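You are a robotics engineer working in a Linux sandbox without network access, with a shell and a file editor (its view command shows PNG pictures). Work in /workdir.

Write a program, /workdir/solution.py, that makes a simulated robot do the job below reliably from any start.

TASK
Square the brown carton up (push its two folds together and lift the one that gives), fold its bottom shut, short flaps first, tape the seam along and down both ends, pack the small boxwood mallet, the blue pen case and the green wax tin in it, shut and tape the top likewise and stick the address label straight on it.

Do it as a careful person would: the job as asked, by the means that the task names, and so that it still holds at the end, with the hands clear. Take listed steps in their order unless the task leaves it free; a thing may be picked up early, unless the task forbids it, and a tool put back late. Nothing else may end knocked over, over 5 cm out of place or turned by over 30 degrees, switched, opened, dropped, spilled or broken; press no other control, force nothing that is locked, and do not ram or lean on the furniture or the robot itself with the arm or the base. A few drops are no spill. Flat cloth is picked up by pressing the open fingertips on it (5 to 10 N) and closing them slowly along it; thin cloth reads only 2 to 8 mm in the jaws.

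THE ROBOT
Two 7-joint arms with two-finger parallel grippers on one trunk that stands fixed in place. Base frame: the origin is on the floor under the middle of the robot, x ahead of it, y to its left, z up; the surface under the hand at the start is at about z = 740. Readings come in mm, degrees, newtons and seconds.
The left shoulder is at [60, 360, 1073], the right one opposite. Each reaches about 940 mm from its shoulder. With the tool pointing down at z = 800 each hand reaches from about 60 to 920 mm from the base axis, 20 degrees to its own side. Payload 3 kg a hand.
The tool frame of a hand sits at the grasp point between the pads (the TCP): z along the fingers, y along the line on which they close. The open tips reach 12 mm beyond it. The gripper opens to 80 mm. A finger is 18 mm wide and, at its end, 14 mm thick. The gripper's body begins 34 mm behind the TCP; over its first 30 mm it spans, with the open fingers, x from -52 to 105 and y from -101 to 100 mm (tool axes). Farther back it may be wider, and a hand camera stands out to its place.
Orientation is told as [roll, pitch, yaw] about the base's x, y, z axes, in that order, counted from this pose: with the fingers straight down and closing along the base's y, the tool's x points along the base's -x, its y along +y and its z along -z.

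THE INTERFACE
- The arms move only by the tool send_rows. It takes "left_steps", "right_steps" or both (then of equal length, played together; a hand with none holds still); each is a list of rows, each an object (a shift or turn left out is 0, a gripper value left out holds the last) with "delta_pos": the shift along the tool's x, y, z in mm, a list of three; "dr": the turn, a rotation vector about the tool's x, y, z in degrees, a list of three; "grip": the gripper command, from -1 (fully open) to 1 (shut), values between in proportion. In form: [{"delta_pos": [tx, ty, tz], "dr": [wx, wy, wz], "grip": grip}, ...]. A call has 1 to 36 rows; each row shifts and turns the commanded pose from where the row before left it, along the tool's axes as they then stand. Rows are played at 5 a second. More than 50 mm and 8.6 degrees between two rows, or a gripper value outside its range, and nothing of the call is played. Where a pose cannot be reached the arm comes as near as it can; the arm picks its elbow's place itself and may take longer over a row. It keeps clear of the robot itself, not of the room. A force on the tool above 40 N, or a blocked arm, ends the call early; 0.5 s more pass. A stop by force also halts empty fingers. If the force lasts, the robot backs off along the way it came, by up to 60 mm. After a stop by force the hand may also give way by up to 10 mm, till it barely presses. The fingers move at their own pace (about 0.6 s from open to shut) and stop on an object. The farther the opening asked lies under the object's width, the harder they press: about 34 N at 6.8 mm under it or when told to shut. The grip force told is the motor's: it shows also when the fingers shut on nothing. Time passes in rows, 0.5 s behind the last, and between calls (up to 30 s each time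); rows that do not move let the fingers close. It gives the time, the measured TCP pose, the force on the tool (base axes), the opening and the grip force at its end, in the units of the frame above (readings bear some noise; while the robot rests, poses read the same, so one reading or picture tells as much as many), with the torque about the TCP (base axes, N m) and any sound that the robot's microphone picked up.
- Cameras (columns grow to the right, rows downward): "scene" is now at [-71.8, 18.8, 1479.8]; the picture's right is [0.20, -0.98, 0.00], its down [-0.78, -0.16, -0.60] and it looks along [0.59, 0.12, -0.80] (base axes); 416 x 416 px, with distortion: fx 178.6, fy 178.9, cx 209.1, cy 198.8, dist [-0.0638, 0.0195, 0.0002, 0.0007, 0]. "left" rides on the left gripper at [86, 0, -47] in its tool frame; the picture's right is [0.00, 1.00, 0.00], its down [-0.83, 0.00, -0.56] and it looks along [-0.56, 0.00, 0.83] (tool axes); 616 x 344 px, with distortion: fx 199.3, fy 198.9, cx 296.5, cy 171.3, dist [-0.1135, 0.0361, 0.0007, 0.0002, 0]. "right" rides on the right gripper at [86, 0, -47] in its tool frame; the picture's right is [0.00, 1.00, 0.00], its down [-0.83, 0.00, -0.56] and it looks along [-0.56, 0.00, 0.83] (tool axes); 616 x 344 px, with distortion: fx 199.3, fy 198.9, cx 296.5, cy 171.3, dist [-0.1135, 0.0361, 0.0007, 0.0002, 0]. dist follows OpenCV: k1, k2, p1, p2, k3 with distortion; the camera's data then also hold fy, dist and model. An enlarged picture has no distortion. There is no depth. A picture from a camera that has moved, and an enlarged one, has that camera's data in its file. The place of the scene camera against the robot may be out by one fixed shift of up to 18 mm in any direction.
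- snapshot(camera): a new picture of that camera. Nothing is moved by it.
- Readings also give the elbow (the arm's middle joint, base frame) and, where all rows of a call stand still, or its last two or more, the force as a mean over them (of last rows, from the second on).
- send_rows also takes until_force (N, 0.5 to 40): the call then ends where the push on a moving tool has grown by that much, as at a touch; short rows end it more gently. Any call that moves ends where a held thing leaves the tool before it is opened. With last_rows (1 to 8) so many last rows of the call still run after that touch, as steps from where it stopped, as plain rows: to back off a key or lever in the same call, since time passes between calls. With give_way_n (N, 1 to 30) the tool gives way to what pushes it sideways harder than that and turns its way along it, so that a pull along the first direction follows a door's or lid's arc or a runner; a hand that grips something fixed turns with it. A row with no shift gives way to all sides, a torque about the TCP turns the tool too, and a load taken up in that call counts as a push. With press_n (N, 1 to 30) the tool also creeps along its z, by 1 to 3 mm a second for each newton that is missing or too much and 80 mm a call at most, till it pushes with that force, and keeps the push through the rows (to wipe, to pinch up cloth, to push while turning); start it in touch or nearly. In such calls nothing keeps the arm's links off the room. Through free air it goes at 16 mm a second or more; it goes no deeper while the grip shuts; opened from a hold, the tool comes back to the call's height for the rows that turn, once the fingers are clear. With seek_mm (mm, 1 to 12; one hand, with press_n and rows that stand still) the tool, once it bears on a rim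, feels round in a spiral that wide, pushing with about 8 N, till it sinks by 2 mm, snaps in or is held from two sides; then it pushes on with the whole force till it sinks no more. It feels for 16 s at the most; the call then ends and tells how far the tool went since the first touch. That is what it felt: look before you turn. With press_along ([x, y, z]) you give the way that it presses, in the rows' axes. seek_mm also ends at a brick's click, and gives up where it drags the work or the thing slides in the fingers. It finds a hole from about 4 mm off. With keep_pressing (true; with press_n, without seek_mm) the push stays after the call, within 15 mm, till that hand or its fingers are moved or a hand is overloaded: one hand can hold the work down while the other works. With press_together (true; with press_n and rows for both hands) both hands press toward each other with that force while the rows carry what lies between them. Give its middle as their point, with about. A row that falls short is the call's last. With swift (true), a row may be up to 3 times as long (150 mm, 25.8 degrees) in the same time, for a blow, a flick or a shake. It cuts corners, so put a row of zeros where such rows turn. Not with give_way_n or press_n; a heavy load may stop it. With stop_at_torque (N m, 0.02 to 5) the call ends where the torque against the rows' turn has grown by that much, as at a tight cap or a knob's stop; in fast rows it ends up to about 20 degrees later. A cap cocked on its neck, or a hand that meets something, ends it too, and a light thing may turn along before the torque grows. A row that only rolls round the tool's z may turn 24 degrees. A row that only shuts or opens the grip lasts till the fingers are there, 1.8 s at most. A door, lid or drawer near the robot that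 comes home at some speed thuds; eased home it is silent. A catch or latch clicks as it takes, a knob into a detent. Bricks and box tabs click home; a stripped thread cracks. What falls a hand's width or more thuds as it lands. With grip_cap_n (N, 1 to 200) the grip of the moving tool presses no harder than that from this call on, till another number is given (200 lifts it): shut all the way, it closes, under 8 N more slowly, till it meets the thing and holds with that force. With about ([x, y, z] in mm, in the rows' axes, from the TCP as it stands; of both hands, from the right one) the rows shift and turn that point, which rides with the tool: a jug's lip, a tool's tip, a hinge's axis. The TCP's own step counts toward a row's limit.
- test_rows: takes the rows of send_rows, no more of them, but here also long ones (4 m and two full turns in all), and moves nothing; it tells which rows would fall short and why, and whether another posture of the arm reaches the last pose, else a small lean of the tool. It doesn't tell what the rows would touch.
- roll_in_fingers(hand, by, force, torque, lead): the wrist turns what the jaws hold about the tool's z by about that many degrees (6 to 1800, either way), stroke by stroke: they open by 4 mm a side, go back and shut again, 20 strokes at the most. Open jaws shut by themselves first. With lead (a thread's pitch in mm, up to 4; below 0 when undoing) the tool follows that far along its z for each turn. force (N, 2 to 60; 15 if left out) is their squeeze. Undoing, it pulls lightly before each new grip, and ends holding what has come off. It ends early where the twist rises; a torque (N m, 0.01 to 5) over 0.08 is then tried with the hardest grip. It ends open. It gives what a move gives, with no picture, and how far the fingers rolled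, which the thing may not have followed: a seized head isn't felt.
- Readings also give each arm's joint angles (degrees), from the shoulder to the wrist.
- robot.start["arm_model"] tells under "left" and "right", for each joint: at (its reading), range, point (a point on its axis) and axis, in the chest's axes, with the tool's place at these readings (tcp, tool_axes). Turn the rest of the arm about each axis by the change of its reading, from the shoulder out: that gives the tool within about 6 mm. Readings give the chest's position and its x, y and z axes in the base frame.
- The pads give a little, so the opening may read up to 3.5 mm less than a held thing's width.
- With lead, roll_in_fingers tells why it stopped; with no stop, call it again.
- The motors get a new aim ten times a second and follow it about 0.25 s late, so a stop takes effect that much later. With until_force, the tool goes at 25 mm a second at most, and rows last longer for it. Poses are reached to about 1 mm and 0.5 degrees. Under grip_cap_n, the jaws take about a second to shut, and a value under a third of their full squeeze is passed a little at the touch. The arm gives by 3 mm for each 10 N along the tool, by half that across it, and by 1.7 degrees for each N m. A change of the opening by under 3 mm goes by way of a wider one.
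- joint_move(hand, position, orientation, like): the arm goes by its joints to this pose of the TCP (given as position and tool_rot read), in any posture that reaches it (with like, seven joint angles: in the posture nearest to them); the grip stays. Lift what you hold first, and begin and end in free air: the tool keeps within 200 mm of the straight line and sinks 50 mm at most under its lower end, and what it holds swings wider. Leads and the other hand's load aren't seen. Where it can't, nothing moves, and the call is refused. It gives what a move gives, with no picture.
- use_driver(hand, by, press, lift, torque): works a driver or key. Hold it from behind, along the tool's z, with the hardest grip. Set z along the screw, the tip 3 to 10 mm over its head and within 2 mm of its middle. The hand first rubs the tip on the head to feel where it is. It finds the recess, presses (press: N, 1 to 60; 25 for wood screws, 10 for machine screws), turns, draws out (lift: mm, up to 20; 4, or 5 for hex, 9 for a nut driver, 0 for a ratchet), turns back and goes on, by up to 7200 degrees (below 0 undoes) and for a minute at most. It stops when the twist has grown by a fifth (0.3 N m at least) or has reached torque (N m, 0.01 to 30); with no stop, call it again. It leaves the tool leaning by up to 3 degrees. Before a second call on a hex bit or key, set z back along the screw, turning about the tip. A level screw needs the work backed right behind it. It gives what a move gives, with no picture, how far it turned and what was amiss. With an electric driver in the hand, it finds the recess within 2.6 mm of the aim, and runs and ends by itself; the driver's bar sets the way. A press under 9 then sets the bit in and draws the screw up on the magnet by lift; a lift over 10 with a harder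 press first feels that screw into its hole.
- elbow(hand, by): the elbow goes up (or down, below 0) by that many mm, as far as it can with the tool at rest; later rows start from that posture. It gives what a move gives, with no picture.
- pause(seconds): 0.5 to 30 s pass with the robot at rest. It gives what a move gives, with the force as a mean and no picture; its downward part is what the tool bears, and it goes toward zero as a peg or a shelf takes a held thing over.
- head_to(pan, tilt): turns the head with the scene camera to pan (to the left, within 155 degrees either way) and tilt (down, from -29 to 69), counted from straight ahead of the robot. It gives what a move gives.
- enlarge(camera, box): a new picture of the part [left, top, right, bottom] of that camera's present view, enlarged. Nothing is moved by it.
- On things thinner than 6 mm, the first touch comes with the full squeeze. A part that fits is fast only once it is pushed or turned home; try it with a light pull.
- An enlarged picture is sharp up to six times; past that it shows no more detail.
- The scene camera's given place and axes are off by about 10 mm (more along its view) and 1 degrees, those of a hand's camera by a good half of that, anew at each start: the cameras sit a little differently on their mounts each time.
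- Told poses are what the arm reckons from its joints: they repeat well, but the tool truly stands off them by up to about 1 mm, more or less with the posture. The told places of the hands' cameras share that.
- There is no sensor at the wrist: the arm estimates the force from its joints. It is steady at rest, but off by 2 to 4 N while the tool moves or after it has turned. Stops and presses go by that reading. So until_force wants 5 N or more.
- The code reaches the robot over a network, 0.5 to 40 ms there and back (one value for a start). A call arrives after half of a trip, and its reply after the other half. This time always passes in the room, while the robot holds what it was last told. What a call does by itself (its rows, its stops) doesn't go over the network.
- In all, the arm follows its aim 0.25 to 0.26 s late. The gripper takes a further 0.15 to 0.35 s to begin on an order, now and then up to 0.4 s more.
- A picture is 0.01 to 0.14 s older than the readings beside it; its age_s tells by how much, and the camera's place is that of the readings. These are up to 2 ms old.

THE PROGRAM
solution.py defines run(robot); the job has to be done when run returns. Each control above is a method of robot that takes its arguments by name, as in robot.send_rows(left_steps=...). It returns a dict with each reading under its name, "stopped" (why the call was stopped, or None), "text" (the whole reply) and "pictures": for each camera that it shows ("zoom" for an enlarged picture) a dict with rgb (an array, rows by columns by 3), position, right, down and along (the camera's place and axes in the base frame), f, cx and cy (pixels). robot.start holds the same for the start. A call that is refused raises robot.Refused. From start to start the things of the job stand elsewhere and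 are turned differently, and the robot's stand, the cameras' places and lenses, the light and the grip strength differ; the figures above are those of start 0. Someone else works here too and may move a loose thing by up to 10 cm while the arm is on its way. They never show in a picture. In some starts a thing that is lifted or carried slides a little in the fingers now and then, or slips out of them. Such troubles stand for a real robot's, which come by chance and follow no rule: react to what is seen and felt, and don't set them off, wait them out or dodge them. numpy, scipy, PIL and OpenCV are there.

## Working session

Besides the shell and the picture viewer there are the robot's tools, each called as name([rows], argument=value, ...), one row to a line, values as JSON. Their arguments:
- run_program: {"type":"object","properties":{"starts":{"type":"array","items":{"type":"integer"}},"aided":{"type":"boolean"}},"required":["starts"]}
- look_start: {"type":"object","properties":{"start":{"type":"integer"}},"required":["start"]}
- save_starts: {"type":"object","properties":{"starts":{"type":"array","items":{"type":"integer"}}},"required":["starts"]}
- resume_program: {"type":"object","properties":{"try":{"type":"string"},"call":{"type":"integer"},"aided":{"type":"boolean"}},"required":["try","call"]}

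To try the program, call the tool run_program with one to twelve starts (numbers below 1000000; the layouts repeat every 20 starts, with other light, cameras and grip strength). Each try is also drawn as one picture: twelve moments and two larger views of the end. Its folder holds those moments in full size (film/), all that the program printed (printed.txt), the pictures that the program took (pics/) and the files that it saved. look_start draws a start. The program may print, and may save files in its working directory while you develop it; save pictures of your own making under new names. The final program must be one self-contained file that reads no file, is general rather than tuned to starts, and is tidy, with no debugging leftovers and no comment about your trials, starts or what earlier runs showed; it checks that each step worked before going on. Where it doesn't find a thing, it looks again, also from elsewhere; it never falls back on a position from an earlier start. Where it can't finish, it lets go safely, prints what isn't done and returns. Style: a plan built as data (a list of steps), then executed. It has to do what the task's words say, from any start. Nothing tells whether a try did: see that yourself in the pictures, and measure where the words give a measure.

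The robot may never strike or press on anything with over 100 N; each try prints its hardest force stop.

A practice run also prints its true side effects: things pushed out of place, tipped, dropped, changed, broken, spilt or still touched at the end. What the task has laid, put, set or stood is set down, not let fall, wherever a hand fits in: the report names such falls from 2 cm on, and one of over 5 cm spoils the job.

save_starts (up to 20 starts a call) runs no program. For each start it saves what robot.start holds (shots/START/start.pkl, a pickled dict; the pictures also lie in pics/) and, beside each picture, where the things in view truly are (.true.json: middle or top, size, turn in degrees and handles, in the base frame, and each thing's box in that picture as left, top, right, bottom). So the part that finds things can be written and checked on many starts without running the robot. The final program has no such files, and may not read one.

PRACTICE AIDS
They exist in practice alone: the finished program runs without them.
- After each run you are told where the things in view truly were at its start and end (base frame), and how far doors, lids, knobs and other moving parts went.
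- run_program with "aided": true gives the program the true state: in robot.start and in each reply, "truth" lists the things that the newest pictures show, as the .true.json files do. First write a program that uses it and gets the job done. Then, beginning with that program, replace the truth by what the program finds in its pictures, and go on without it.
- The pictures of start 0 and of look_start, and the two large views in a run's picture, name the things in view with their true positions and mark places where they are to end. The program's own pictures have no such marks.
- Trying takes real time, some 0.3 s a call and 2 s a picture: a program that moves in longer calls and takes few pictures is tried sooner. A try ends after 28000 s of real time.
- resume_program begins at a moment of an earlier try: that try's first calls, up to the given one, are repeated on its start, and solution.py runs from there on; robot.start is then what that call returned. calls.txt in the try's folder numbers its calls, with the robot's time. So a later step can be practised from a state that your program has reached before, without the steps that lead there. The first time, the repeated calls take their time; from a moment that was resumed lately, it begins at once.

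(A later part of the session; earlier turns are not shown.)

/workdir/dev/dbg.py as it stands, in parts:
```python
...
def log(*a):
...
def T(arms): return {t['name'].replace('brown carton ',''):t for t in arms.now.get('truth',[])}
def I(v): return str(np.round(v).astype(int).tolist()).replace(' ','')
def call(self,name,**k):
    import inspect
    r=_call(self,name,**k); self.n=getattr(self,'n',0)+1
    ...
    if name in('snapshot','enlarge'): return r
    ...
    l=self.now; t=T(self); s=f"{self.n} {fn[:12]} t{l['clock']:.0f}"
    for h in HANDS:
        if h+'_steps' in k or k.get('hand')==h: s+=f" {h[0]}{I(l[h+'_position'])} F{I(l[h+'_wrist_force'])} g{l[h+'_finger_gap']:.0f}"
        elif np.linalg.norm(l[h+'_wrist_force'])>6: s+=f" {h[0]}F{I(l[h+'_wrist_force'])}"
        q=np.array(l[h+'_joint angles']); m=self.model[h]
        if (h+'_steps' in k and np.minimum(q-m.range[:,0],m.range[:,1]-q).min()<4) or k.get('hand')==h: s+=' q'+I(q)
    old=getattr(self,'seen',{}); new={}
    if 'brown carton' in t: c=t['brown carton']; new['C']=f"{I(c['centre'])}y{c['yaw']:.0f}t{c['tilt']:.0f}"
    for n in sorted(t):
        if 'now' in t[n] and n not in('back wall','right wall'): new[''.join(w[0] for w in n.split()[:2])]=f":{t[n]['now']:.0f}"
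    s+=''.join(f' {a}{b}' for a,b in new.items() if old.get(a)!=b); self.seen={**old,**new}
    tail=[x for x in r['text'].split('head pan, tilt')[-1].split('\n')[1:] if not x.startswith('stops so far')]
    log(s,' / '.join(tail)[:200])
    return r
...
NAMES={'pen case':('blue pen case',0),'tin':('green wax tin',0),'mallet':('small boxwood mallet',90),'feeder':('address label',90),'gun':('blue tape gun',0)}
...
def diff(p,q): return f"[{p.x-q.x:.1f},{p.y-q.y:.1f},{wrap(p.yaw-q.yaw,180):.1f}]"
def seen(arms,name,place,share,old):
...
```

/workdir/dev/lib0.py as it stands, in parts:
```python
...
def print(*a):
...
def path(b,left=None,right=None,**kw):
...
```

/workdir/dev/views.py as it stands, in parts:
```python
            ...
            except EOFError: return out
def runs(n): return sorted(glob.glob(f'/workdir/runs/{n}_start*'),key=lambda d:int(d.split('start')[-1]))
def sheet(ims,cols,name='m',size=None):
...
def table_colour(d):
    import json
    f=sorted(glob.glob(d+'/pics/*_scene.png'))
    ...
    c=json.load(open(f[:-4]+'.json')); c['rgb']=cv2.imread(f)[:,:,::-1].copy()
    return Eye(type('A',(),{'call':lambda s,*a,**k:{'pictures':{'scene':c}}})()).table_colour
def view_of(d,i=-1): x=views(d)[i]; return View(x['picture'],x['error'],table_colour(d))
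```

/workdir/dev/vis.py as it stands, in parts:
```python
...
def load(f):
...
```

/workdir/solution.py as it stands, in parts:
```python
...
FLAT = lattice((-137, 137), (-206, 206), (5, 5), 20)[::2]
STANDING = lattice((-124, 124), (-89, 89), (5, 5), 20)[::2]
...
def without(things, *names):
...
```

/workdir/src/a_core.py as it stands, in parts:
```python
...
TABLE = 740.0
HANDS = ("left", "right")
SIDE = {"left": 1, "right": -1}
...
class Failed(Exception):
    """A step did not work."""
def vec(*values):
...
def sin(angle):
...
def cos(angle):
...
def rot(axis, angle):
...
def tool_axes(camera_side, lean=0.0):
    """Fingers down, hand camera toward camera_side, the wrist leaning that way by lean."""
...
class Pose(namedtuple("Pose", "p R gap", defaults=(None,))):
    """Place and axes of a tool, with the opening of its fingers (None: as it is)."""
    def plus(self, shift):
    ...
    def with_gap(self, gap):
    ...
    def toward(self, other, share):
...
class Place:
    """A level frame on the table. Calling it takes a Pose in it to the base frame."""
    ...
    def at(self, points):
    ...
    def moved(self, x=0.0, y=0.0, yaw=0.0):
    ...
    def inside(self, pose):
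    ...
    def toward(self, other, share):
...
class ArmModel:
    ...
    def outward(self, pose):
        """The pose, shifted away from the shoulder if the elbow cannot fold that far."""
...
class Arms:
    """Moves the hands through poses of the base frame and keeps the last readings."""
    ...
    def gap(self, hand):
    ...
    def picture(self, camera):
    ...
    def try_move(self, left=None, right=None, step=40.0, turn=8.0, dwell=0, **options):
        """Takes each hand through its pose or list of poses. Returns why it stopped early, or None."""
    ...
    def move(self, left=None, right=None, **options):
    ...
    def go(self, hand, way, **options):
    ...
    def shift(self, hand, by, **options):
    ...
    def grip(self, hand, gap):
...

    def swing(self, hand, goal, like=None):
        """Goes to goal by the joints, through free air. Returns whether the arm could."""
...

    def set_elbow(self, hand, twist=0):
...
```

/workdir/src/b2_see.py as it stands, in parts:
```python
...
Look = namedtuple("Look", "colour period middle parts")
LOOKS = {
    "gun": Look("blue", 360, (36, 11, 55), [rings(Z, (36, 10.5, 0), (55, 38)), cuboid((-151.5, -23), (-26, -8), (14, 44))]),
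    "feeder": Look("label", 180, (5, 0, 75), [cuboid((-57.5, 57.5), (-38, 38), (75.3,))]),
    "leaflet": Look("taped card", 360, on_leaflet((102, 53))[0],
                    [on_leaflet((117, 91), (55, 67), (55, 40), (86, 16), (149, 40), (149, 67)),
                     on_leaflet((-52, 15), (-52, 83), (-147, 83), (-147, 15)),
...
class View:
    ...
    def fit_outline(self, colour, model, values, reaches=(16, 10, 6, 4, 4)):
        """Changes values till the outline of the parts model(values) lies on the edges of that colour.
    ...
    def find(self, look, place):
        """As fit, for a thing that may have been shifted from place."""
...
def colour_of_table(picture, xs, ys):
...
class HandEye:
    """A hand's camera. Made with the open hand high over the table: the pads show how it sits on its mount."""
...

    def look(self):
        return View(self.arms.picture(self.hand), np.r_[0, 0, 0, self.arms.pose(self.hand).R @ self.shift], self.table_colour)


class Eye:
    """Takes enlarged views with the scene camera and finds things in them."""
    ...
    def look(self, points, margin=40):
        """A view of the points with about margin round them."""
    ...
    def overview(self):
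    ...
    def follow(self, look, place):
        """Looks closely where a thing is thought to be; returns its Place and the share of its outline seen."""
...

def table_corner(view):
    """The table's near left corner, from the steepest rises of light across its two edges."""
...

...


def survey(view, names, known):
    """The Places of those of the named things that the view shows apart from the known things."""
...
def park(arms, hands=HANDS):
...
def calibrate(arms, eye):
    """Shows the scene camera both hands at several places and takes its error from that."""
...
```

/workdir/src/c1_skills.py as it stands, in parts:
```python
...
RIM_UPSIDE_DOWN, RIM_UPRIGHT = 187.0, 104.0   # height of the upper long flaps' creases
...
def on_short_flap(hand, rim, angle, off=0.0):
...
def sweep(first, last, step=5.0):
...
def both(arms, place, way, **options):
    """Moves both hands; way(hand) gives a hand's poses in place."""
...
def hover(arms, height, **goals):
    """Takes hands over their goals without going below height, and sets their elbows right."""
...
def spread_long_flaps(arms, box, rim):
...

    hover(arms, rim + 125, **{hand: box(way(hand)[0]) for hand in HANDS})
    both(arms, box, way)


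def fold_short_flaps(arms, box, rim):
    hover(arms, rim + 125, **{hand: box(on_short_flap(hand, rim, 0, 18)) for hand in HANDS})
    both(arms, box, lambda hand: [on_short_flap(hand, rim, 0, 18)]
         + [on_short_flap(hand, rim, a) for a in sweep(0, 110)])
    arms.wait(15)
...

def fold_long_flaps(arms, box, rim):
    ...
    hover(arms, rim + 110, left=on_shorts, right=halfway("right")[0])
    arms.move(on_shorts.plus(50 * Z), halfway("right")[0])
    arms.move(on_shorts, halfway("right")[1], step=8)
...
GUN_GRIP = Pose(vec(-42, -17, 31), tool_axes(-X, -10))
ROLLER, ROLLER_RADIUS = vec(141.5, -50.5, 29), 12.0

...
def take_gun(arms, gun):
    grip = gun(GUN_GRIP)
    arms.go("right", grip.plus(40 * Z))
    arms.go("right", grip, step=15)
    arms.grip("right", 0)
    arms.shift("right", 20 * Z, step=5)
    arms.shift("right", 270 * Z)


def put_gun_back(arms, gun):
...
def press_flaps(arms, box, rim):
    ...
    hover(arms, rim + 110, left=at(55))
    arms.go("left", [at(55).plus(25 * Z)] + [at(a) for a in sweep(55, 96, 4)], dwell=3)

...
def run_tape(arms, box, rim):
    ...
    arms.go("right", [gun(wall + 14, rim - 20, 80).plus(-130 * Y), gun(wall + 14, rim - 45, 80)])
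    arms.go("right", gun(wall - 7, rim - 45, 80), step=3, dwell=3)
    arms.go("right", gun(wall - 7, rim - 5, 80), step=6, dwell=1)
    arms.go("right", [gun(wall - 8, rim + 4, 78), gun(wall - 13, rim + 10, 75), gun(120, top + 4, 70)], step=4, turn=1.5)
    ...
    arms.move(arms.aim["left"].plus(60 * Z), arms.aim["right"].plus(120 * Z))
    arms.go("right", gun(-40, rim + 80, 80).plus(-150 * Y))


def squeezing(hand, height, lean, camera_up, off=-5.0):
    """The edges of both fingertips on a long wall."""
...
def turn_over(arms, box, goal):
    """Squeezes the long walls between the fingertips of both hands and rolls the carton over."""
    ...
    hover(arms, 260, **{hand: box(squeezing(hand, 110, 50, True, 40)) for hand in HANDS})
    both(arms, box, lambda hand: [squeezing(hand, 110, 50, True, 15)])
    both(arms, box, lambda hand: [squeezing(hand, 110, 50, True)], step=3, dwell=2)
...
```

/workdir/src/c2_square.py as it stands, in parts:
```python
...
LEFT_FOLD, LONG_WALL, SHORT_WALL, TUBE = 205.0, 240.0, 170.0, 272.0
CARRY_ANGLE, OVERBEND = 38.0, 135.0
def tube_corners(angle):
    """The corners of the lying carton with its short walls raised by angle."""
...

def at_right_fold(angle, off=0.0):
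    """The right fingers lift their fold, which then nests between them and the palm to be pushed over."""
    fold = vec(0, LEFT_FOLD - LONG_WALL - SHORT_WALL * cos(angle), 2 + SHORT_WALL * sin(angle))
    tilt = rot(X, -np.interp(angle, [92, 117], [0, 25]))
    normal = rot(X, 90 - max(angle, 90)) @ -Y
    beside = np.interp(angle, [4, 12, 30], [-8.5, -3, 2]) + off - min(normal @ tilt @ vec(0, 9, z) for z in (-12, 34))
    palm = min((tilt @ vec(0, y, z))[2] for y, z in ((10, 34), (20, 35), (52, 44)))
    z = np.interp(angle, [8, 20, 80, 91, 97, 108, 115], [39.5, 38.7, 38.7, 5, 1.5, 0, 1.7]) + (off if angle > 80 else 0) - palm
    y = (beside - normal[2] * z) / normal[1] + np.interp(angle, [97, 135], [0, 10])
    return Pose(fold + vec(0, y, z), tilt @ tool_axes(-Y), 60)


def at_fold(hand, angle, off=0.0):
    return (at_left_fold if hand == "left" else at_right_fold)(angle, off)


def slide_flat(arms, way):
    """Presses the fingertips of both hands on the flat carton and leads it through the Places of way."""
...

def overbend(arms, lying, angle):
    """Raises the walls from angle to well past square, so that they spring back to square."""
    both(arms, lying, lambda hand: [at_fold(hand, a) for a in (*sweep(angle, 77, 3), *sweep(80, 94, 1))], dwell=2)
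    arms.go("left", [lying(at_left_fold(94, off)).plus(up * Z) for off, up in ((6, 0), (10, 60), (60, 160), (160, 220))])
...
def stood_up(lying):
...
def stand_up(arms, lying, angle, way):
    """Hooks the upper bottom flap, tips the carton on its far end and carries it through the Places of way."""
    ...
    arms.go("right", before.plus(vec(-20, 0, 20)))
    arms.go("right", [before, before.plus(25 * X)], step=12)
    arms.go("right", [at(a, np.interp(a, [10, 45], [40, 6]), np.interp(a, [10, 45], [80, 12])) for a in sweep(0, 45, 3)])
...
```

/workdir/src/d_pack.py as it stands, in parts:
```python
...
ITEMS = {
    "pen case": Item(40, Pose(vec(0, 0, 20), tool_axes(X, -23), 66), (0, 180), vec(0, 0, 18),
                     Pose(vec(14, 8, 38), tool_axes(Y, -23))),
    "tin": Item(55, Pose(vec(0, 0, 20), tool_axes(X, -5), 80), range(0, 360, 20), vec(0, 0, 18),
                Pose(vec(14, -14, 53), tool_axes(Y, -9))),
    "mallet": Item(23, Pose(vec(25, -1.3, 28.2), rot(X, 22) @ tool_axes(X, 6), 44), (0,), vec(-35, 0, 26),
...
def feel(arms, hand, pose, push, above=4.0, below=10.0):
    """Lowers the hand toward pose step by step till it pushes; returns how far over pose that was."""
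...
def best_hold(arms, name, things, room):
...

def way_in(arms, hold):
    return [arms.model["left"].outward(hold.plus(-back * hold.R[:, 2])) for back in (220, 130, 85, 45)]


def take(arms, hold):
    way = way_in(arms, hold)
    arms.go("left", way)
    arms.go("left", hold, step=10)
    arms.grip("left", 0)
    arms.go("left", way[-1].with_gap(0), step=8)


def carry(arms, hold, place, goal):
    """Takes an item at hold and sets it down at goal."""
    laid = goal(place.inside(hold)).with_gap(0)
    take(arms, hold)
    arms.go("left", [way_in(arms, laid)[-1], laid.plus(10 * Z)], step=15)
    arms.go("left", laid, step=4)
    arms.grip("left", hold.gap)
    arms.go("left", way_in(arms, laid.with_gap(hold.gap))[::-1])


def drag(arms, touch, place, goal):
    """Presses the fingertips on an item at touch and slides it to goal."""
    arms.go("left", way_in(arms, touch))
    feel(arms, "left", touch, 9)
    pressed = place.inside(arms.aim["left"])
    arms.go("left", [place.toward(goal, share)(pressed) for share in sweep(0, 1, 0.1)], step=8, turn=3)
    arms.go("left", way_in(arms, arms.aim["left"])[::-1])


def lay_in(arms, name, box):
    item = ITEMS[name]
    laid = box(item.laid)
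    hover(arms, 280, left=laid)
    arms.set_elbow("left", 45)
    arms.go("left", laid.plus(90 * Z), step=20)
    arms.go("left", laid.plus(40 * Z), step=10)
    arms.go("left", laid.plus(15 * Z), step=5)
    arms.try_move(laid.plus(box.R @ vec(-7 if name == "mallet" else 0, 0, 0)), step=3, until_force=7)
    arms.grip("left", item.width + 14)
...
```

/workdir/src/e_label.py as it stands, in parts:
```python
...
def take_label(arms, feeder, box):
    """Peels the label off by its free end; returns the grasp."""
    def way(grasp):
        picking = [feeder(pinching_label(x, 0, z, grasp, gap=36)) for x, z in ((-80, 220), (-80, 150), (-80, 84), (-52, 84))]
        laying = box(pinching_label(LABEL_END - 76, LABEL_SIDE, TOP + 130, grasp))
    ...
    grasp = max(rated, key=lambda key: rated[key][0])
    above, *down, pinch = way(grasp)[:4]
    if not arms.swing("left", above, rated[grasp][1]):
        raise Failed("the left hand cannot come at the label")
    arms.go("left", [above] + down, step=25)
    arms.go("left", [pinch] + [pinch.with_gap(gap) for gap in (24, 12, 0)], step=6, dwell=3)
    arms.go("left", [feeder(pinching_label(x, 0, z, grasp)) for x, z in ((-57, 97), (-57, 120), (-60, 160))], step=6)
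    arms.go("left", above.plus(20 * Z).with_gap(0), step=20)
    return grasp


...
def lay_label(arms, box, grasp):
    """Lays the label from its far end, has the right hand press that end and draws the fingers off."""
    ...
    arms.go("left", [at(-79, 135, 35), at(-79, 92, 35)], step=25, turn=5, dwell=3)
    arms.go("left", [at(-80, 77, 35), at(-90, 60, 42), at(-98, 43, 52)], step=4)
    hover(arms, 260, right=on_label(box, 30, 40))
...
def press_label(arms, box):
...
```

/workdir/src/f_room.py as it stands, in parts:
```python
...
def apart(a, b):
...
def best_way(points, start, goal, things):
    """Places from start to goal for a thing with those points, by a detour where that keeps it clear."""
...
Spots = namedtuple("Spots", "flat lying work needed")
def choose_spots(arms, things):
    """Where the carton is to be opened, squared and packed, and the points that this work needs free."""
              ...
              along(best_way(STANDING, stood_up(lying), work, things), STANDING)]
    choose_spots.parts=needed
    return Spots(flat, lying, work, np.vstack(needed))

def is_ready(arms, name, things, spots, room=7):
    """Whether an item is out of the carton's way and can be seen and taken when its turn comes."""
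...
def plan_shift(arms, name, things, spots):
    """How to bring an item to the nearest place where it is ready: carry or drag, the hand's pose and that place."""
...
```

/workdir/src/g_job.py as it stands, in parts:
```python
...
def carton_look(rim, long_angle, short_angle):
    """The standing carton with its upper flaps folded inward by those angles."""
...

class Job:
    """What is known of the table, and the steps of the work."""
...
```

```bash
cd /workdir && python3 - <<'E'
def sub(p,*pairs):
    s=open(p).read()
    for a,b in pairs:
        assert s.count(a)==1,(p,a,s.count(a))
        s=s.replace(a,b)
    open(p,'w').write(s)
open('dev/ed.py','w').write('''def sub(p,*pairs):
    p='/workdir/'+p; s=open(p).read()
    for a,b in pairs:
        assert s.count(a)==1,(p,a,s.count(a))
        s=s.replace(a,b)
    open(p,'w').write(s)
def cut(p,a,b,new):
    """replace from marker a up to (not including) marker b"""
    p='/workdir/'+p; s=open(p).read(); assert s.count(a)==1,(a,s.count(a)); i=s.index(a); j=s.index(b,i+1) if b else len(s)
    open(p,'w').write(s[:i]+new+s[j:])
''')
import sys; sys.path.insert(0,'dev')
from ed import *
sub('dev/views.py',("return Eye(type('A',(),{'call':lambda s,*a,**k:{'pictures':{'scene':c}}})()).table_colour","return colour_of_table(c,(420, 820), (-480, 480))"))
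open('dev/mk','w').write('''#!/bin/bash
cd /workdir
if [ -n "$1" ]; then
cat src/*.py > solution.py
python3 -c "
import pickle;print('ARM_MODEL=',pickle.load(open('shots/0/start.pkl','rb'))['arm_model'])" >> solution.py
cat dev/dbg.py >> solution.py; cat "$@" >> solution.py
else cat src/*.py | grep -v '# DEV$' > solution.py; fi
python3 -m py_compile solution.py
''')
sub('src/b2_see.py',
('''    def look(self):
''','''    def look(self, points=None):
'''),
('''def table_corner(view):''','''class Sighting(Place):
    """Where a thing was seen. Just before it is touched, confirm looks whether it is still there."""

    def __init__(self, place, look, eye):
        super().__init__(place.x, place.y, place.yaw)
        self.look, self.eye = look, eye

    def confirm(self):
        if self.eye:
            place, share = self.eye.look(self.at(np.vstack(self.look.parts))).find(self.look, self)
            log('  confirm', self.look.colour, diff(place, self), '%.2f' % share)  # DEV
            if share > 0.3 and np.linalg.norm(place.p - self.p) > 14:
                raise Failed("it is no longer where it was seen")


def table_corner(view):'''))
sub('src/c1_skills.py',
('''    both(arms, box, way)
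''','''    box.confirm()
    both(arms, box, way)
'''),
('''    both(arms, box, lambda hand: [on_short_flap(hand, rim, 0, 18)]
''','''    box.confirm()
    both(arms, box, lambda hand: [on_short_flap(hand, rim, 0, 18)]
'''),
('''    arms.move(on_shorts.plus(50 * Z)''','''    box.confirm()
    arms.move(on_shorts.plus(50 * Z)'''),
('''    grip = gun(GUN_GRIP)
    arms.go("right", grip.plus(40 * Z))
    arms.go("right", grip, step=15)
    arms.grip("right", 0)
''','''    grip = gun(GUN_GRIP)
    hover(arms, 300, right=grip.with_gap(52))
    arms.go("right", grip.plus(55 * Z))
    gun.confirm()
    arms.go("right", grip, step=15)
    arms.grasp("right", GUN_HANDLE)
'''),
('ROLLER, ROLLER_RADIUS = vec(141.5, -50.5, 29), 12.0','ROLLER, ROLLER_RADIUS, GUN_HANDLE = vec(141.5, -50.5, 29), 12.0, 22.0'),
('''    arms.go("left", [at(55).plus(25 * Z)]''','''    box.confirm()
    arms.go("left", [at(55).plus(25 * Z)]'''),
('''    both(arms, box, lambda hand: [squeezing(hand, 110, 50, True, 15)])''','''    box.confirm()
    both(arms, box, lambda hand: [squeezing(hand, 110, 50, True, 15)])'''),
('''    arms.shift("right", 20 * Z, step=5)
    arms.shift("right", 270 * Z)
''','''    peek(arms, "right", "gun0")  # DEV
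    arms.shift("right", 20 * Z, step=5)
    arms.shift("right", 270 * Z)
    peek(arms, "right", "gun1")  # DEV
'''),
('''    arms.go("right", gun(wall - 7, rim - 45, 80), step=3, dwell=3)
''','''    peek(arms, "right", "gun2")  # DEV
    arms.go("right", gun(wall - 7, rim - 45, 80), step=3, dwell=3)
'''),
('''    arms.go("right", gun(-40, rim + 80, 80).plus(-150 * Y))
''','''    arms.go("right", gun(-40, rim + 80, 80).plus(-150 * Y))
    peek(arms, "right", "gun3")  # DEV
'''))
sub('src/a_core.py',('''    def swing(self, hand, goal''','''    def grasp(self, hand, width):
        self.grip(hand, 0)
        self.check_hold(hand, width)

    def check_hold(self, hand, width):
        if abs(self.gap(hand) - width) > 6:
            raise Failed(f"the {hand} fingers hold {self.gap(hand):.0f} mm instead of {width:.0f}")

    def swing(self, hand, goal'''))
cut('src/c2_square.py','def at_right_fold','def at_fold','''def at_right_fold(angle, off=0.0):
    """The right fingers lift their fold, which then nests between them and the palm to be pushed over.

    They lean away while they slide down, or the step above the pads would catch on the fold.
    """
    fold = vec(0, LEFT_FOLD - LONG_WALL - SHORT_WALL * cos(angle), 2 + SHORT_WALL * sin(angle))
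    tilt = rot(X, -np.interp(angle, [72, 84, 90, 94, 117], [0, -12, -7, 0, 25]))
    normal = rot(X, 90 - angle) @ -Y if angle > 80 else tilt @ -Y
    beside = np.interp(angle, [4, 12, 30], [-8.5, -3, 2]) + off - min(normal @ tilt @ vec(0, 9, z) for z in (-12, 34))
    palm = min((tilt @ vec(0, y, z))[2] for y, z in ((10, 34), (20, 35), (52, 44)))
    z = np.interp(angle, [8, 20, 84, 91, 97, 108, 115], [39.5, 38.7, 38.7, 5, 1.5, 0, 1.7]) + (off if angle > 80 else 0) - palm
    y = (beside - normal[2] * z) / normal[1] + np.interp(angle, [97, 135], [0, 10])
    return Pose(fold + vec(0, y, z), tilt @ tool_axes(-Y), 60)


''')
cut('src/c2_square.py','def slide_flat','def overbend','''def slide_flat(arms, flat, way):
    """Presses the fingertips of both hands on the flat carton and leads it through the Places of way."""
    def on(hand, place, height):
        out = SIDE[hand] * Y
        return place.moved(yaw=-(way[0].yaw + way[-1].yaw) / 2)(Pose(95 * out + (13 + height) * Z, tool_axes(out, 10), 30))

    hover(arms, 160, **{hand: on(hand, flat, 0) for hand in HANDS})
    arms.move(*(on(hand, flat, 40) for hand in HANDS))
    flat.confirm()
    heights = {hand: 9 + feel(arms, hand, on(hand, flat, 9), 4) for hand in HANDS}
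    arms.move(*([on(hand, place, heights[hand]) for place in way] for hand in HANDS), step=10)
    arms.move(*(on(hand, way[-1], 100) for hand in HANDS))


def open_flat(arms, flat, angle, lying):
    """Pushes the folds together, lifts the right one from angle and carries the half-open carton to lying."""
    angles = [angle] + [a for a in (2.5, 3, 3.5, 4, 5, 6, 7, 8, 10, 12, *sweep(14, CARRY_ANGLE, 3)) if a > angle]
    hover(arms, 110 + SHORT_WALL * sin(angle), **{hand: flat(at_fold(hand, angle, 17)) for hand in HANDS})
    both(arms, flat, lambda hand: [at_fold(hand, angle, 17).plus(20 * Z)], step=25)
    flat.confirm()
    both(arms, flat, lambda hand: [at_fold(hand, angle, 17)], step=7, dwell=1)
    both(arms, flat, lambda hand: [at_fold(hand, angle)], step=2, dwell=1)
    both(arms, flat, lambda hand: [at_fold(hand, a) for a in angles])
    arms.move(*([flat.toward(lying, share)(at_fold(hand, angles[-1])) for share in sweep(0, 1, 0.2)] for hand in HANDS), step=8)


''')
sub('src/c2_square.py',
('(*sweep(angle, 77, 3), *sweep(80, 94, 1))','(*sweep(angle, 82, 3), *sweep(84, 94, 0.7))'),
('''    arms.go("right", [before, before.plus(25 * X)], step=12)''','''    lying.confirm()
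    arms.go("right", [before, before.plus(25 * X)], step=12)'''))
cut('src/d_pack.py','def way_in','','''def way_in(arms, hold):
    return [arms.model["left"].outward(hold.plus(-back * hold.R[:, 2])) for back in (220, 130, 90, 55)]


def come_to(arms, place, pose):
    hover(arms, 260, left=way_in(arms, pose)[0])
    arms.go("left", way_in(arms, pose))
    place.confirm()


def take(arms, name, place, hold):
    come_to(arms, place, hold)
    arms.go("left", hold, step=10)
    arms.grasp("left", ITEMS[name].width if hold.gap < 80 or name == "tin" else 52)
    peek(arms, "left", "take0 " + name)  # DEV
    arms.go("left", way_in(arms, hold.with_gap(0))[-1], step=8)


def set_down(arms, hold):
    held = hold.with_gap(0)
    arms.go("left", [way_in(arms, held)[-1], held.plus(10 * Z)], step=15)
    arms.go("left", held, step=4)
    arms.grip("left", hold.gap)
    arms.go("left", way_in(arms, hold)[::-1])


def carry(arms, name, place, hold, goal):
    take(arms, name, place, hold)
    set_down(arms, goal(place.inside(hold)))


def drag(arms, name, place, touch, goal):
    """Presses the fingertips on an item at touch and slides it to goal."""
    come_to(arms, place, touch)
    feel(arms, "left", touch, 9)
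    pressed = place.inside(arms.aim["left"])
    arms.go("left", [place.toward(goal, share)(pressed) for share in sweep(0, 1, 0.1)], step=8, turn=3)
    arms.go("left", way_in(arms, arms.aim["left"])[::-1])


def lay_in(arms, name, box):
    item = ITEMS[name]
    laid = box(item.laid)
    hover(arms, 280, left=laid)
    arms.set_elbow("left", 45)
    peek(arms, "left", "take1 " + name)  # DEV
    box.confirm()
    arms.check_hold("left", item.width)
    arms.go("left", laid.plus(90 * Z), step=20)
    arms.go("left", laid.plus(40 * Z), step=10)
    arms.go("left", laid.plus(15 * Z), step=5)
    arms.try_move(laid.plus(box.R @ vec(-7 if name == "mallet" else 0, 0, 0)), step=3, until_force=7)
    arms.grip("left", item.width + 14)
    arms.shift("left", 30 * Z, step=10)
    arms.shift("left", 200 * Z)
    peek(arms, "left", "laid " + name)  # DEV
''')
sub('src/e_label.py',('''    arms.go("left", [above] + down, step=25)
''','''    arms.go("left", [above, over], step=25)
    feeder.confirm()
    arms.go("left", before, step=20)
'''),("above, *down, pinch =","above, over, before, pinch ="),("(-80, 150), (-80, 84)","(-80, 130), (-80, 84)"),
('''    return grasp
''','''    peek(arms, "left", "label0")  # DEV
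    return grasp
'''),
('''    arms.go("left", [at(-80, 77, 35)''','''    peek(arms, "left", "label1")  # DEV
    box.confirm()
    arms.go("left", [at(-80, 77, 35)'''))
sub('src/f_room.py',("    choose_spots.parts=needed\n","    choose_spots.parts=needed  # DEV\n"))
cut('src/g_job.py','class Job:','','''def tube_look(angle):
    return Look("taped card", 180, tube_corners(angle).mean(axis=0), [tube_corners(angle)])


# How far the long and the short flaps on top stand folded inward.
OPEN, SPREAD, SHORTS_IN, FOLDED, TAPED = STATES = (0, 0), (-50, 0), (-50, 66), (45, 87), (90, 90)


class Job:
    """What is known of the table, and the steps of the work."""

    def __init__(self, robot):
        self.arms, self.things, self.wary = Arms(robot), {}, True

    def sighting(self, place, look, camera="scene"):
        return Sighting(place, look, self.wary and self.eyes[camera])

    def look_around(self):
        park(self.arms)
        self.eye = Eye(self.arms)
        self.eyes = {"scene": self.eye, **{hand: HandEye(self.arms, hand) for hand in HANDS}}
        calibrate(self.arms, self.eye)
        park(self.arms)
        view = self.eye.overview()
        self.things = {**survey(view, LOOKS, {}), "table": table_corner(view)}
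        for name in LOOKS:
            self.locate(name)

    def locate(self, name, camera="scene"):
        place, share = self.eye.follow(LOOKS[name], self.things[name]) if name in self.things else (None, 0)
        if share < 0.6:
            place = self.search(name)
        seen(self.arms, name, place, share, self.things.get(name, place))  # DEV
        self.things[name] = place
        return self.sighting(place, LOOKS[name], camera)

    def search(self, name):
        for view in self.views():
            found = survey(view, [name], without(self.things, name))
            if found:
                return found[name]
        raise Failed(f"the {name} is nowhere to be seen")

    def views(self):
        park(self.arms)
        yield self.eye.overview()
        for x, y in ((480, 300), (680, 250)):
            hover(self.arms, 330, **{hand: Pose(vec(x, SIDE[hand] * y, TABLE + 330), tool_axes(-X, 10), 80) for hand in HANDS})
            yield from (self.eyes[hand].look() for hand in HANDS)

    def find_box(self, rim, *states):
        """Finds the standing carton; its upper flaps have to be in one of the states."""
        view = self.eye.look(self.box.at(np.vstack(carton_look(rim, *SPREAD).parts)), 50)
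        fits = {state: view.find(carton_look(rim, *state), self.box) for state in STATES}
        self.state = max(fits, key=lambda state: fits[state][1])
        log('  states', *['%.2f' % f[1] for f in fits.values()], self.state, 'WRONG' * (self.state not in states))  # DEV
        self.state = max(states, key=lambda state: fits[state][1])  # DEV
        box, share = fits[self.state]
        seen(self.arms, 'box', box, share, self.box)  # DEV
        if share < 0.5 or self.state not in states:
            raise Failed("the carton does not look as it should")
        self.box = self.sighting(box, carton_look(rim, *self.state))
        return self.box

    def make_ready(self, name):
        for _ in range(3):
            place = self.locate(name, "left")
            if is_ready(self.arms, name, self.things, self.spots):
                return place
            skill, pose, goal = plan_shift(self.arms, name, self.things, self.spots)
            log('  shift', name, skill.__name__, place, goal)  # DEV
            skill(self.arms, name, place, pose, goal)
            self.things[name] = goal
            park(self.arms, ["left"])
        raise Failed(f"the {name} stays in the way")

    def make_room(self):
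        self.spots = choose_spots(self.arms, self.things)
        log('  spots', *self.spots[:3])  # DEV
        for name in reversed(ITEMS):
            self.make_ready(name)

    def slide_carton(self):
        for _ in range(3):
            flat = self.locate("flat carton")
            if apart(flat, self.spots.flat) < 10:
                break
            slide_flat(self.arms, flat, best_way(FLAT, flat, self.spots.flat, without(self.things, "flat carton")))
            self.things["flat carton"] = self.spots.flat
            park(self.arms)

    def find_tube(self):
        view = self.eye.look(self.spots.lying.at(tube_corners(90)))
        guess = view.find(tube_look(92), self.spots.lying.moved(y=10))[0]
        (x, y, yaw, angle), share = view.fit_outline("taped card", lambda v: [Place(*v[:3]).at(tube_corners(v[3]))], (guess.x, guess.y, guess.yaw, 92))
        log('  tube', Place(x, y, yaw), round(angle), round(share, 2))  # DEV
        return self.sighting(Place(x, y, yaw), tube_look(angle)), angle

    def square_up(self):
        open_flat(self.arms, self.locate("flat carton"), 2.2, self.spots.lying)
        del self.things["flat carton"]
        overbend(self.arms, self.spots.lying, CARRY_ANGLE)
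        park(self.arms)

    def stand_carton_up(self):
        lying, angle = self.find_tube()
        stand_up(self.arms, lying, angle, best_way(STANDING, stood_up(lying), self.spots.work, self.things))
        self.box = self.spots.work
        park(self.arms)

    def spread(self, rim):
        spread_long_flaps(self.arms, self.find_box(rim, OPEN, SPREAD), rim)
        park(self.arms)

    def fold_shorts(self, rim):
        fold_short_flaps(self.arms, self.find_box(rim, SPREAD, SHORTS_IN), rim)
        park(self.arms)

    def fold_longs(self, rim):
        fold_long_flaps(self.arms, self.find_box(rim, SHORTS_IN), rim)
        park(self.arms)

    def tape(self, rim):
        box, gun = self.find_box(rim, FOLDED), self.locate("gun", "right")
        take_gun(self.arms, gun)
        run_tape(self.arms, box, rim)
        put_gun_back(self.arms, gun)
        park(self.arms)
        self.find_box(rim, TAPED)
        self.locate("gun")

    def turn_upright(self):
        turn_over(self.arms, self.find_box(RIM_UPSIDE_DOWN, TAPED), self.spots.work)
        self.box = self.spots.work
        park(self.arms)

    def pack(self, name):
        box, place = self.find_box(RIM_UPRIGHT, SPREAD), self.locate(name, "left")
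        if best_hold(self.arms, name, {**self.things, "open carton": box}, 2) is None:
            place = self.make_ready(name)
        hold = best_hold(self.arms, name, {**self.things, "open carton": box}, -5)
        take(self.arms, name, place, hold)
        self.arms.go("left", way_in(self.arms, hold.with_gap(0))[::-1], step=25)
        lay_in(self.arms, name, box)
        del self.things[name]
        park(self.arms, ["left"])

    def label(self):
        box = self.find_box(RIM_UPRIGHT, TAPED)
        grasp = take_label(self.arms, self.locate("feeder", "left"), box)
        lay_label(self.arms, box, grasp)
        park(self.arms, ["left"])
        press_label(self.arms, box)
        park(self.arms)
        self.find_box(RIM_UPRIGHT, TAPED)

    def let_go(self):
        self.arms.try_move(*(self.arms.aim[hand].with_gap(min(80, self.arms.gap(hand) + 20)) for hand in HANDS), dwell=3)
        self.arms.try_move(*(self.arms.aim[hand].plus(60 * Z) for hand in HANDS), step=10)
        park(self.arms)


PLAN = [
    ("find the things", Job.look_around),
    ("make room", Job.make_room),
    ("slide the flat carton to where there is room", Job.slide_carton),
    ("square the carton up", Job.square_up),
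    ("stand the carton on its top", Job.stand_carton_up),
    ("spread the long bottom flaps", Job.spread, RIM_UPSIDE_DOWN),
    ("fold the short bottom flaps", Job.fold_shorts, RIM_UPSIDE_DOWN),
    ("fold the long bottom flaps", Job.fold_longs, RIM_UPSIDE_DOWN),
    ("tape the bottom", Job.tape, RIM_UPSIDE_DOWN),
    ("turn the carton upright", Job.turn_upright),
    ("spread the long top flaps", Job.spread, RIM_UPRIGHT),
    *((f"pack the {name}", Job.pack, name) for name in ITEMS),
    ("fold the short top flaps", Job.fold_shorts, RIM_UPRIGHT),
    ("fold the long top flaps", Job.fold_longs, RIM_UPRIGHT),
    ("tape the top", Job.tape, RIM_UPRIGHT),
    ("stick the label on", Job.label),
]


def attempt(job, title, step, arguments):
    for tries_left in (2, 1, 0):
        job.wary = tries_left > 0
        try:
            step(job, *arguments)
            return True
        except (Failed, job.arms.robot.Refused) as trouble:
            failed(job, title, trouble)  # DEV
            print(f"Trouble in '{title}': {trouble}")
            job.let_go()
    return False


def run(robot):
    job = Job(robot)
    for number, (title, step, *arguments) in enumerate(PLAN):
        log('==', title)  # DEV
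        if not attempt(job, title, step, arguments):
            print("Not done: " + "; ".join(title for title, *_ in PLAN[number:]))
            return
''')
s=open('dev/dbg.py').read()
s=s.replace("""    s+=''.join(f' {a}{b}'""","""    for h in HANDS:
        held=getattr(self,'held',{}); self.held=held
        if l[h+'_finger_force']>5:
            c=[(np.linalg.norm(t[n]['centre']-self.pose(h).p),n) for n,_ in NAMES.values() if n in t]
            if c and min(c)[0]<75:
                n=min(c)[1]; v=(t[n]['centre']-self.pose(h).p)@self.pose(h).R
                if h not in held or np.linalg.norm(v-held[h])>2.5: s+=f" {'IN' if h not in held else 'SLID'}{I(v)}"; held[h]=v
        else: held.pop(h,None)
    s+=''.join(f' {a}{b}'""")
s+='''
def peek(arms,cam,tag,view=None):
    pic=view.picture if view else arms.picture(cam)
    with open('hand.pkl','ab') as f: pickle.dump(dict(tag=tag,cam=cam,picture=pic,truth=T(arms),hands={h:tuple(arms.pose(h))[:2]+(arms.gap(h),) for h in HANDS},n=arms.n,eye=EYES.get(cam)),f)
    if tag.startswith('laid'): log('   ',*[f"{n.split()[-1]}{I(v['centre'])}y{v['yaw']:.0f}t{v['tilt']:.0f}" for n,v in T(arms).items() if n in('brown carton','blue pen case','green wax tin','small boxwood mallet')])
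EYES={}
_hi=HandEye.__init__; _hl=HandEye.look
def hi(self,arms,hand): _hi(self,arms,hand); EYES[hand]=(self.shift,self.table_colour)
def hl(self,*a): v=_hl(self); peek(self.arms,self.hand,'look',v); return v
HandEye.__init__=hi; HandEye.look=hl
class Halt(Exception): pass
GO_ON=('no longer where','fingers hold')
def failed(job,title,e):
    import traceback; log('FAIL',title,repr(e)[:200],[f'{f.name}:{f.lineno}' for f in traceback.extract_tb(e.__traceback__)[1:] if f.name not in('move','go','both')])
    if GO_ON and not any(k in str(e) for k in GO_ON): raise Halt
_attempt=attempt
def attempt(job,*a):
    state={k:v for k,v in vars(job).items() if k not in('arms','eye','eyes')}
    def plain(v):
        if isinstance(v,Place): return ('P',v.x,v.y,v.yaw)
        if isinstance(v,Spots): return ('S',*map(plain,v))
        if isinstance(v,dict): return {k:plain(x) for k,x in v.items()}
        return v
    if hasattr(job,'eye'):
        with open('state.pkl','ab') as f: pickle.dump(dict(n=job.arms.n,title=a[0],state=plain(state),error=job.eye.error,colour=job.eye.table_colour,eyes=EYES),f)
    return _attempt(job,*a)
_run=run
def run(robot):
    try: _run(robot)
    except Halt: pass
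    except Exception as e:
        import traceback; log('FAIL crash',repr(e)[:200],[f'{f.name}:{f.lineno}' for f in traceback.extract_tb(e.__traceback__)[1:]])
'''
open('dev/dbg.py','w').write(s)
E
cat > dev/resume <<'E'
#!/usr/bin/env python3
"""dev/resume TRY 'part of step title' ['part of last title'] [extra file]: builds solution.py that goes on from that step; prints the call number"""
import sys,pickle,subprocess,numpy as np
np.set_printoptions(threshold=10**9,legacy='1.25')
d='/workdir/runs/'+sys.argv[1]; S=[]
with open(d+'/state.pkl','rb') as f:
    while True:
        try: S.append(pickle.load(f))
        except EOFError: break
s=[x for x in S if sys.argv[2] in x['title']][0]
import base64,zlib
code=f'''
import base64,zlib
_S=pickle.loads(zlib.decompress(base64.b64decode({base64.b64encode(zlib.compress(pickle.dumps(s)))!r})))
_ji=Job.__init__
def _live(v):
    if isinstance(v,tuple) and v and v[0]=='P': return Place(*v[1:])
    if isinstance(v,tuple) and v and v[0]=='S': return Spots(*map(_live,v[1:]))
    if isinstance(v,dict): return {{k:_live(x) for k,x in v.items()}}
    return v
def ji(self,robot):
    _ji(self,robot); self.arms.n=_S['n']; vars(self).update(_live(_S['state']))
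    self.eye=Eye(self.arms); self.eye.error,self.eye.table_colour=_S['error'],_S['colour']; self.eyes={{'scene':self.eye}}
    for h in HANDS:
        e=self.eyes[h]=HandEye.__new__(HandEye); e.arms,e.hand=self.arms,h; e.shift,e.table_colour=EYES[h]=_S['eyes'][h]
Job.__init__=ji
_t=[p[0] for p in PLAN]
PLAN[:]=PLAN[_t.index(_S['title']):[i for i,t in enumerate(_t) if {(sys.argv[3] if len(sys.argv)>3 else '')!r} in t][-1]+1]
'''
open('/tmp/resume.py','w').write(code)
subprocess.run(['/workdir/dev/mk','/tmp/resume.py',*sys.argv[4:]])
print('call',s['n'])
E
chmod +x dev/resume; : > /tmp/e.py; dev/mk /tmp/e.py; python3 - <<'E'
import sys; sys.path[:0]=['/workdir','/workdir/dev']
from solution import *
np.set_printoptions(precision=1,suppress=True)
for a in (38,70,73,76,79,79.9,80.1,82,84,86,88,90,92,94,96,100,110): p=at_right_fold(a); print(a,p.p,np.degrees(np.arcsin(p.R[1,2])).round(), (vec(0,-35-170*cos(a)-3.75,2+170*sin(a)+5.75)-p.p)@p.R)
E
head -3 runs/055_start8/calls.txt; tail -1 runs/055_start8/calls.txt; tail -1 runs/055_start8/log.txt | cut -c1-30
```

```text
38 [   0.  -180.   111.4] 0.0 [-7.2  0.  -1. ]
70 [   0.  -104.1  166.4] 0.0 [-7.2  0.  -1.1]
73 [  0.  -95.8 169.1] 1.0 [-7.4  0.  -1.1]
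76 [  0.  -87.4 171. ] 4.0 [-7.7  0.  -1.1]
79 [  0.  -79.  172.6] 7.0 [-8.   0.  -1.1]
79.9 [  0.  -76.4 173. ] 8.0 [-8.1  0.  -1. ]
80.1 [  0.  -77.1 173.1] 8.0 [-9.3  0.  -0.8]
82 [  0.  -70.7 173.8] 10.0 [-8.5  0.  -0.8]
84 [  0.  -65.4 174.4] 12.0 [-9.2  0.  -0.5]
86 [  0.  -58.7 165.4] 10.0 [-10.1   0.  -10.3]
88 [  0.  -52.7 156.2] 9.0 [-11.2   0.  -20. ]
90 [  0.  -47.4 146.8] 7.0 [-12.3   0.  -29.6]
92 [  0.  -42.2 141.8] 3.0 [-11.6   0.  -35.2]
94 [  0.  -37.1 140.8] 0.0 [-10.2   0.  -36.5]
96 [  0.  -32.4 139.6] -2.0 [-10.    0.  -37.7]
100 [  0.  -22.1 138. ] -7.0 [ -8.6   0.  -38.4]
110 [  0.    4.8 135.8] -17.0 [ -4.4   0.  -34.6]
1 2.4 s send_rows
2 2.5 s snapshot
3 4.6 s send_rows
107 270.5 s send_rows
107 hover t270 l[420,350,1120]
```

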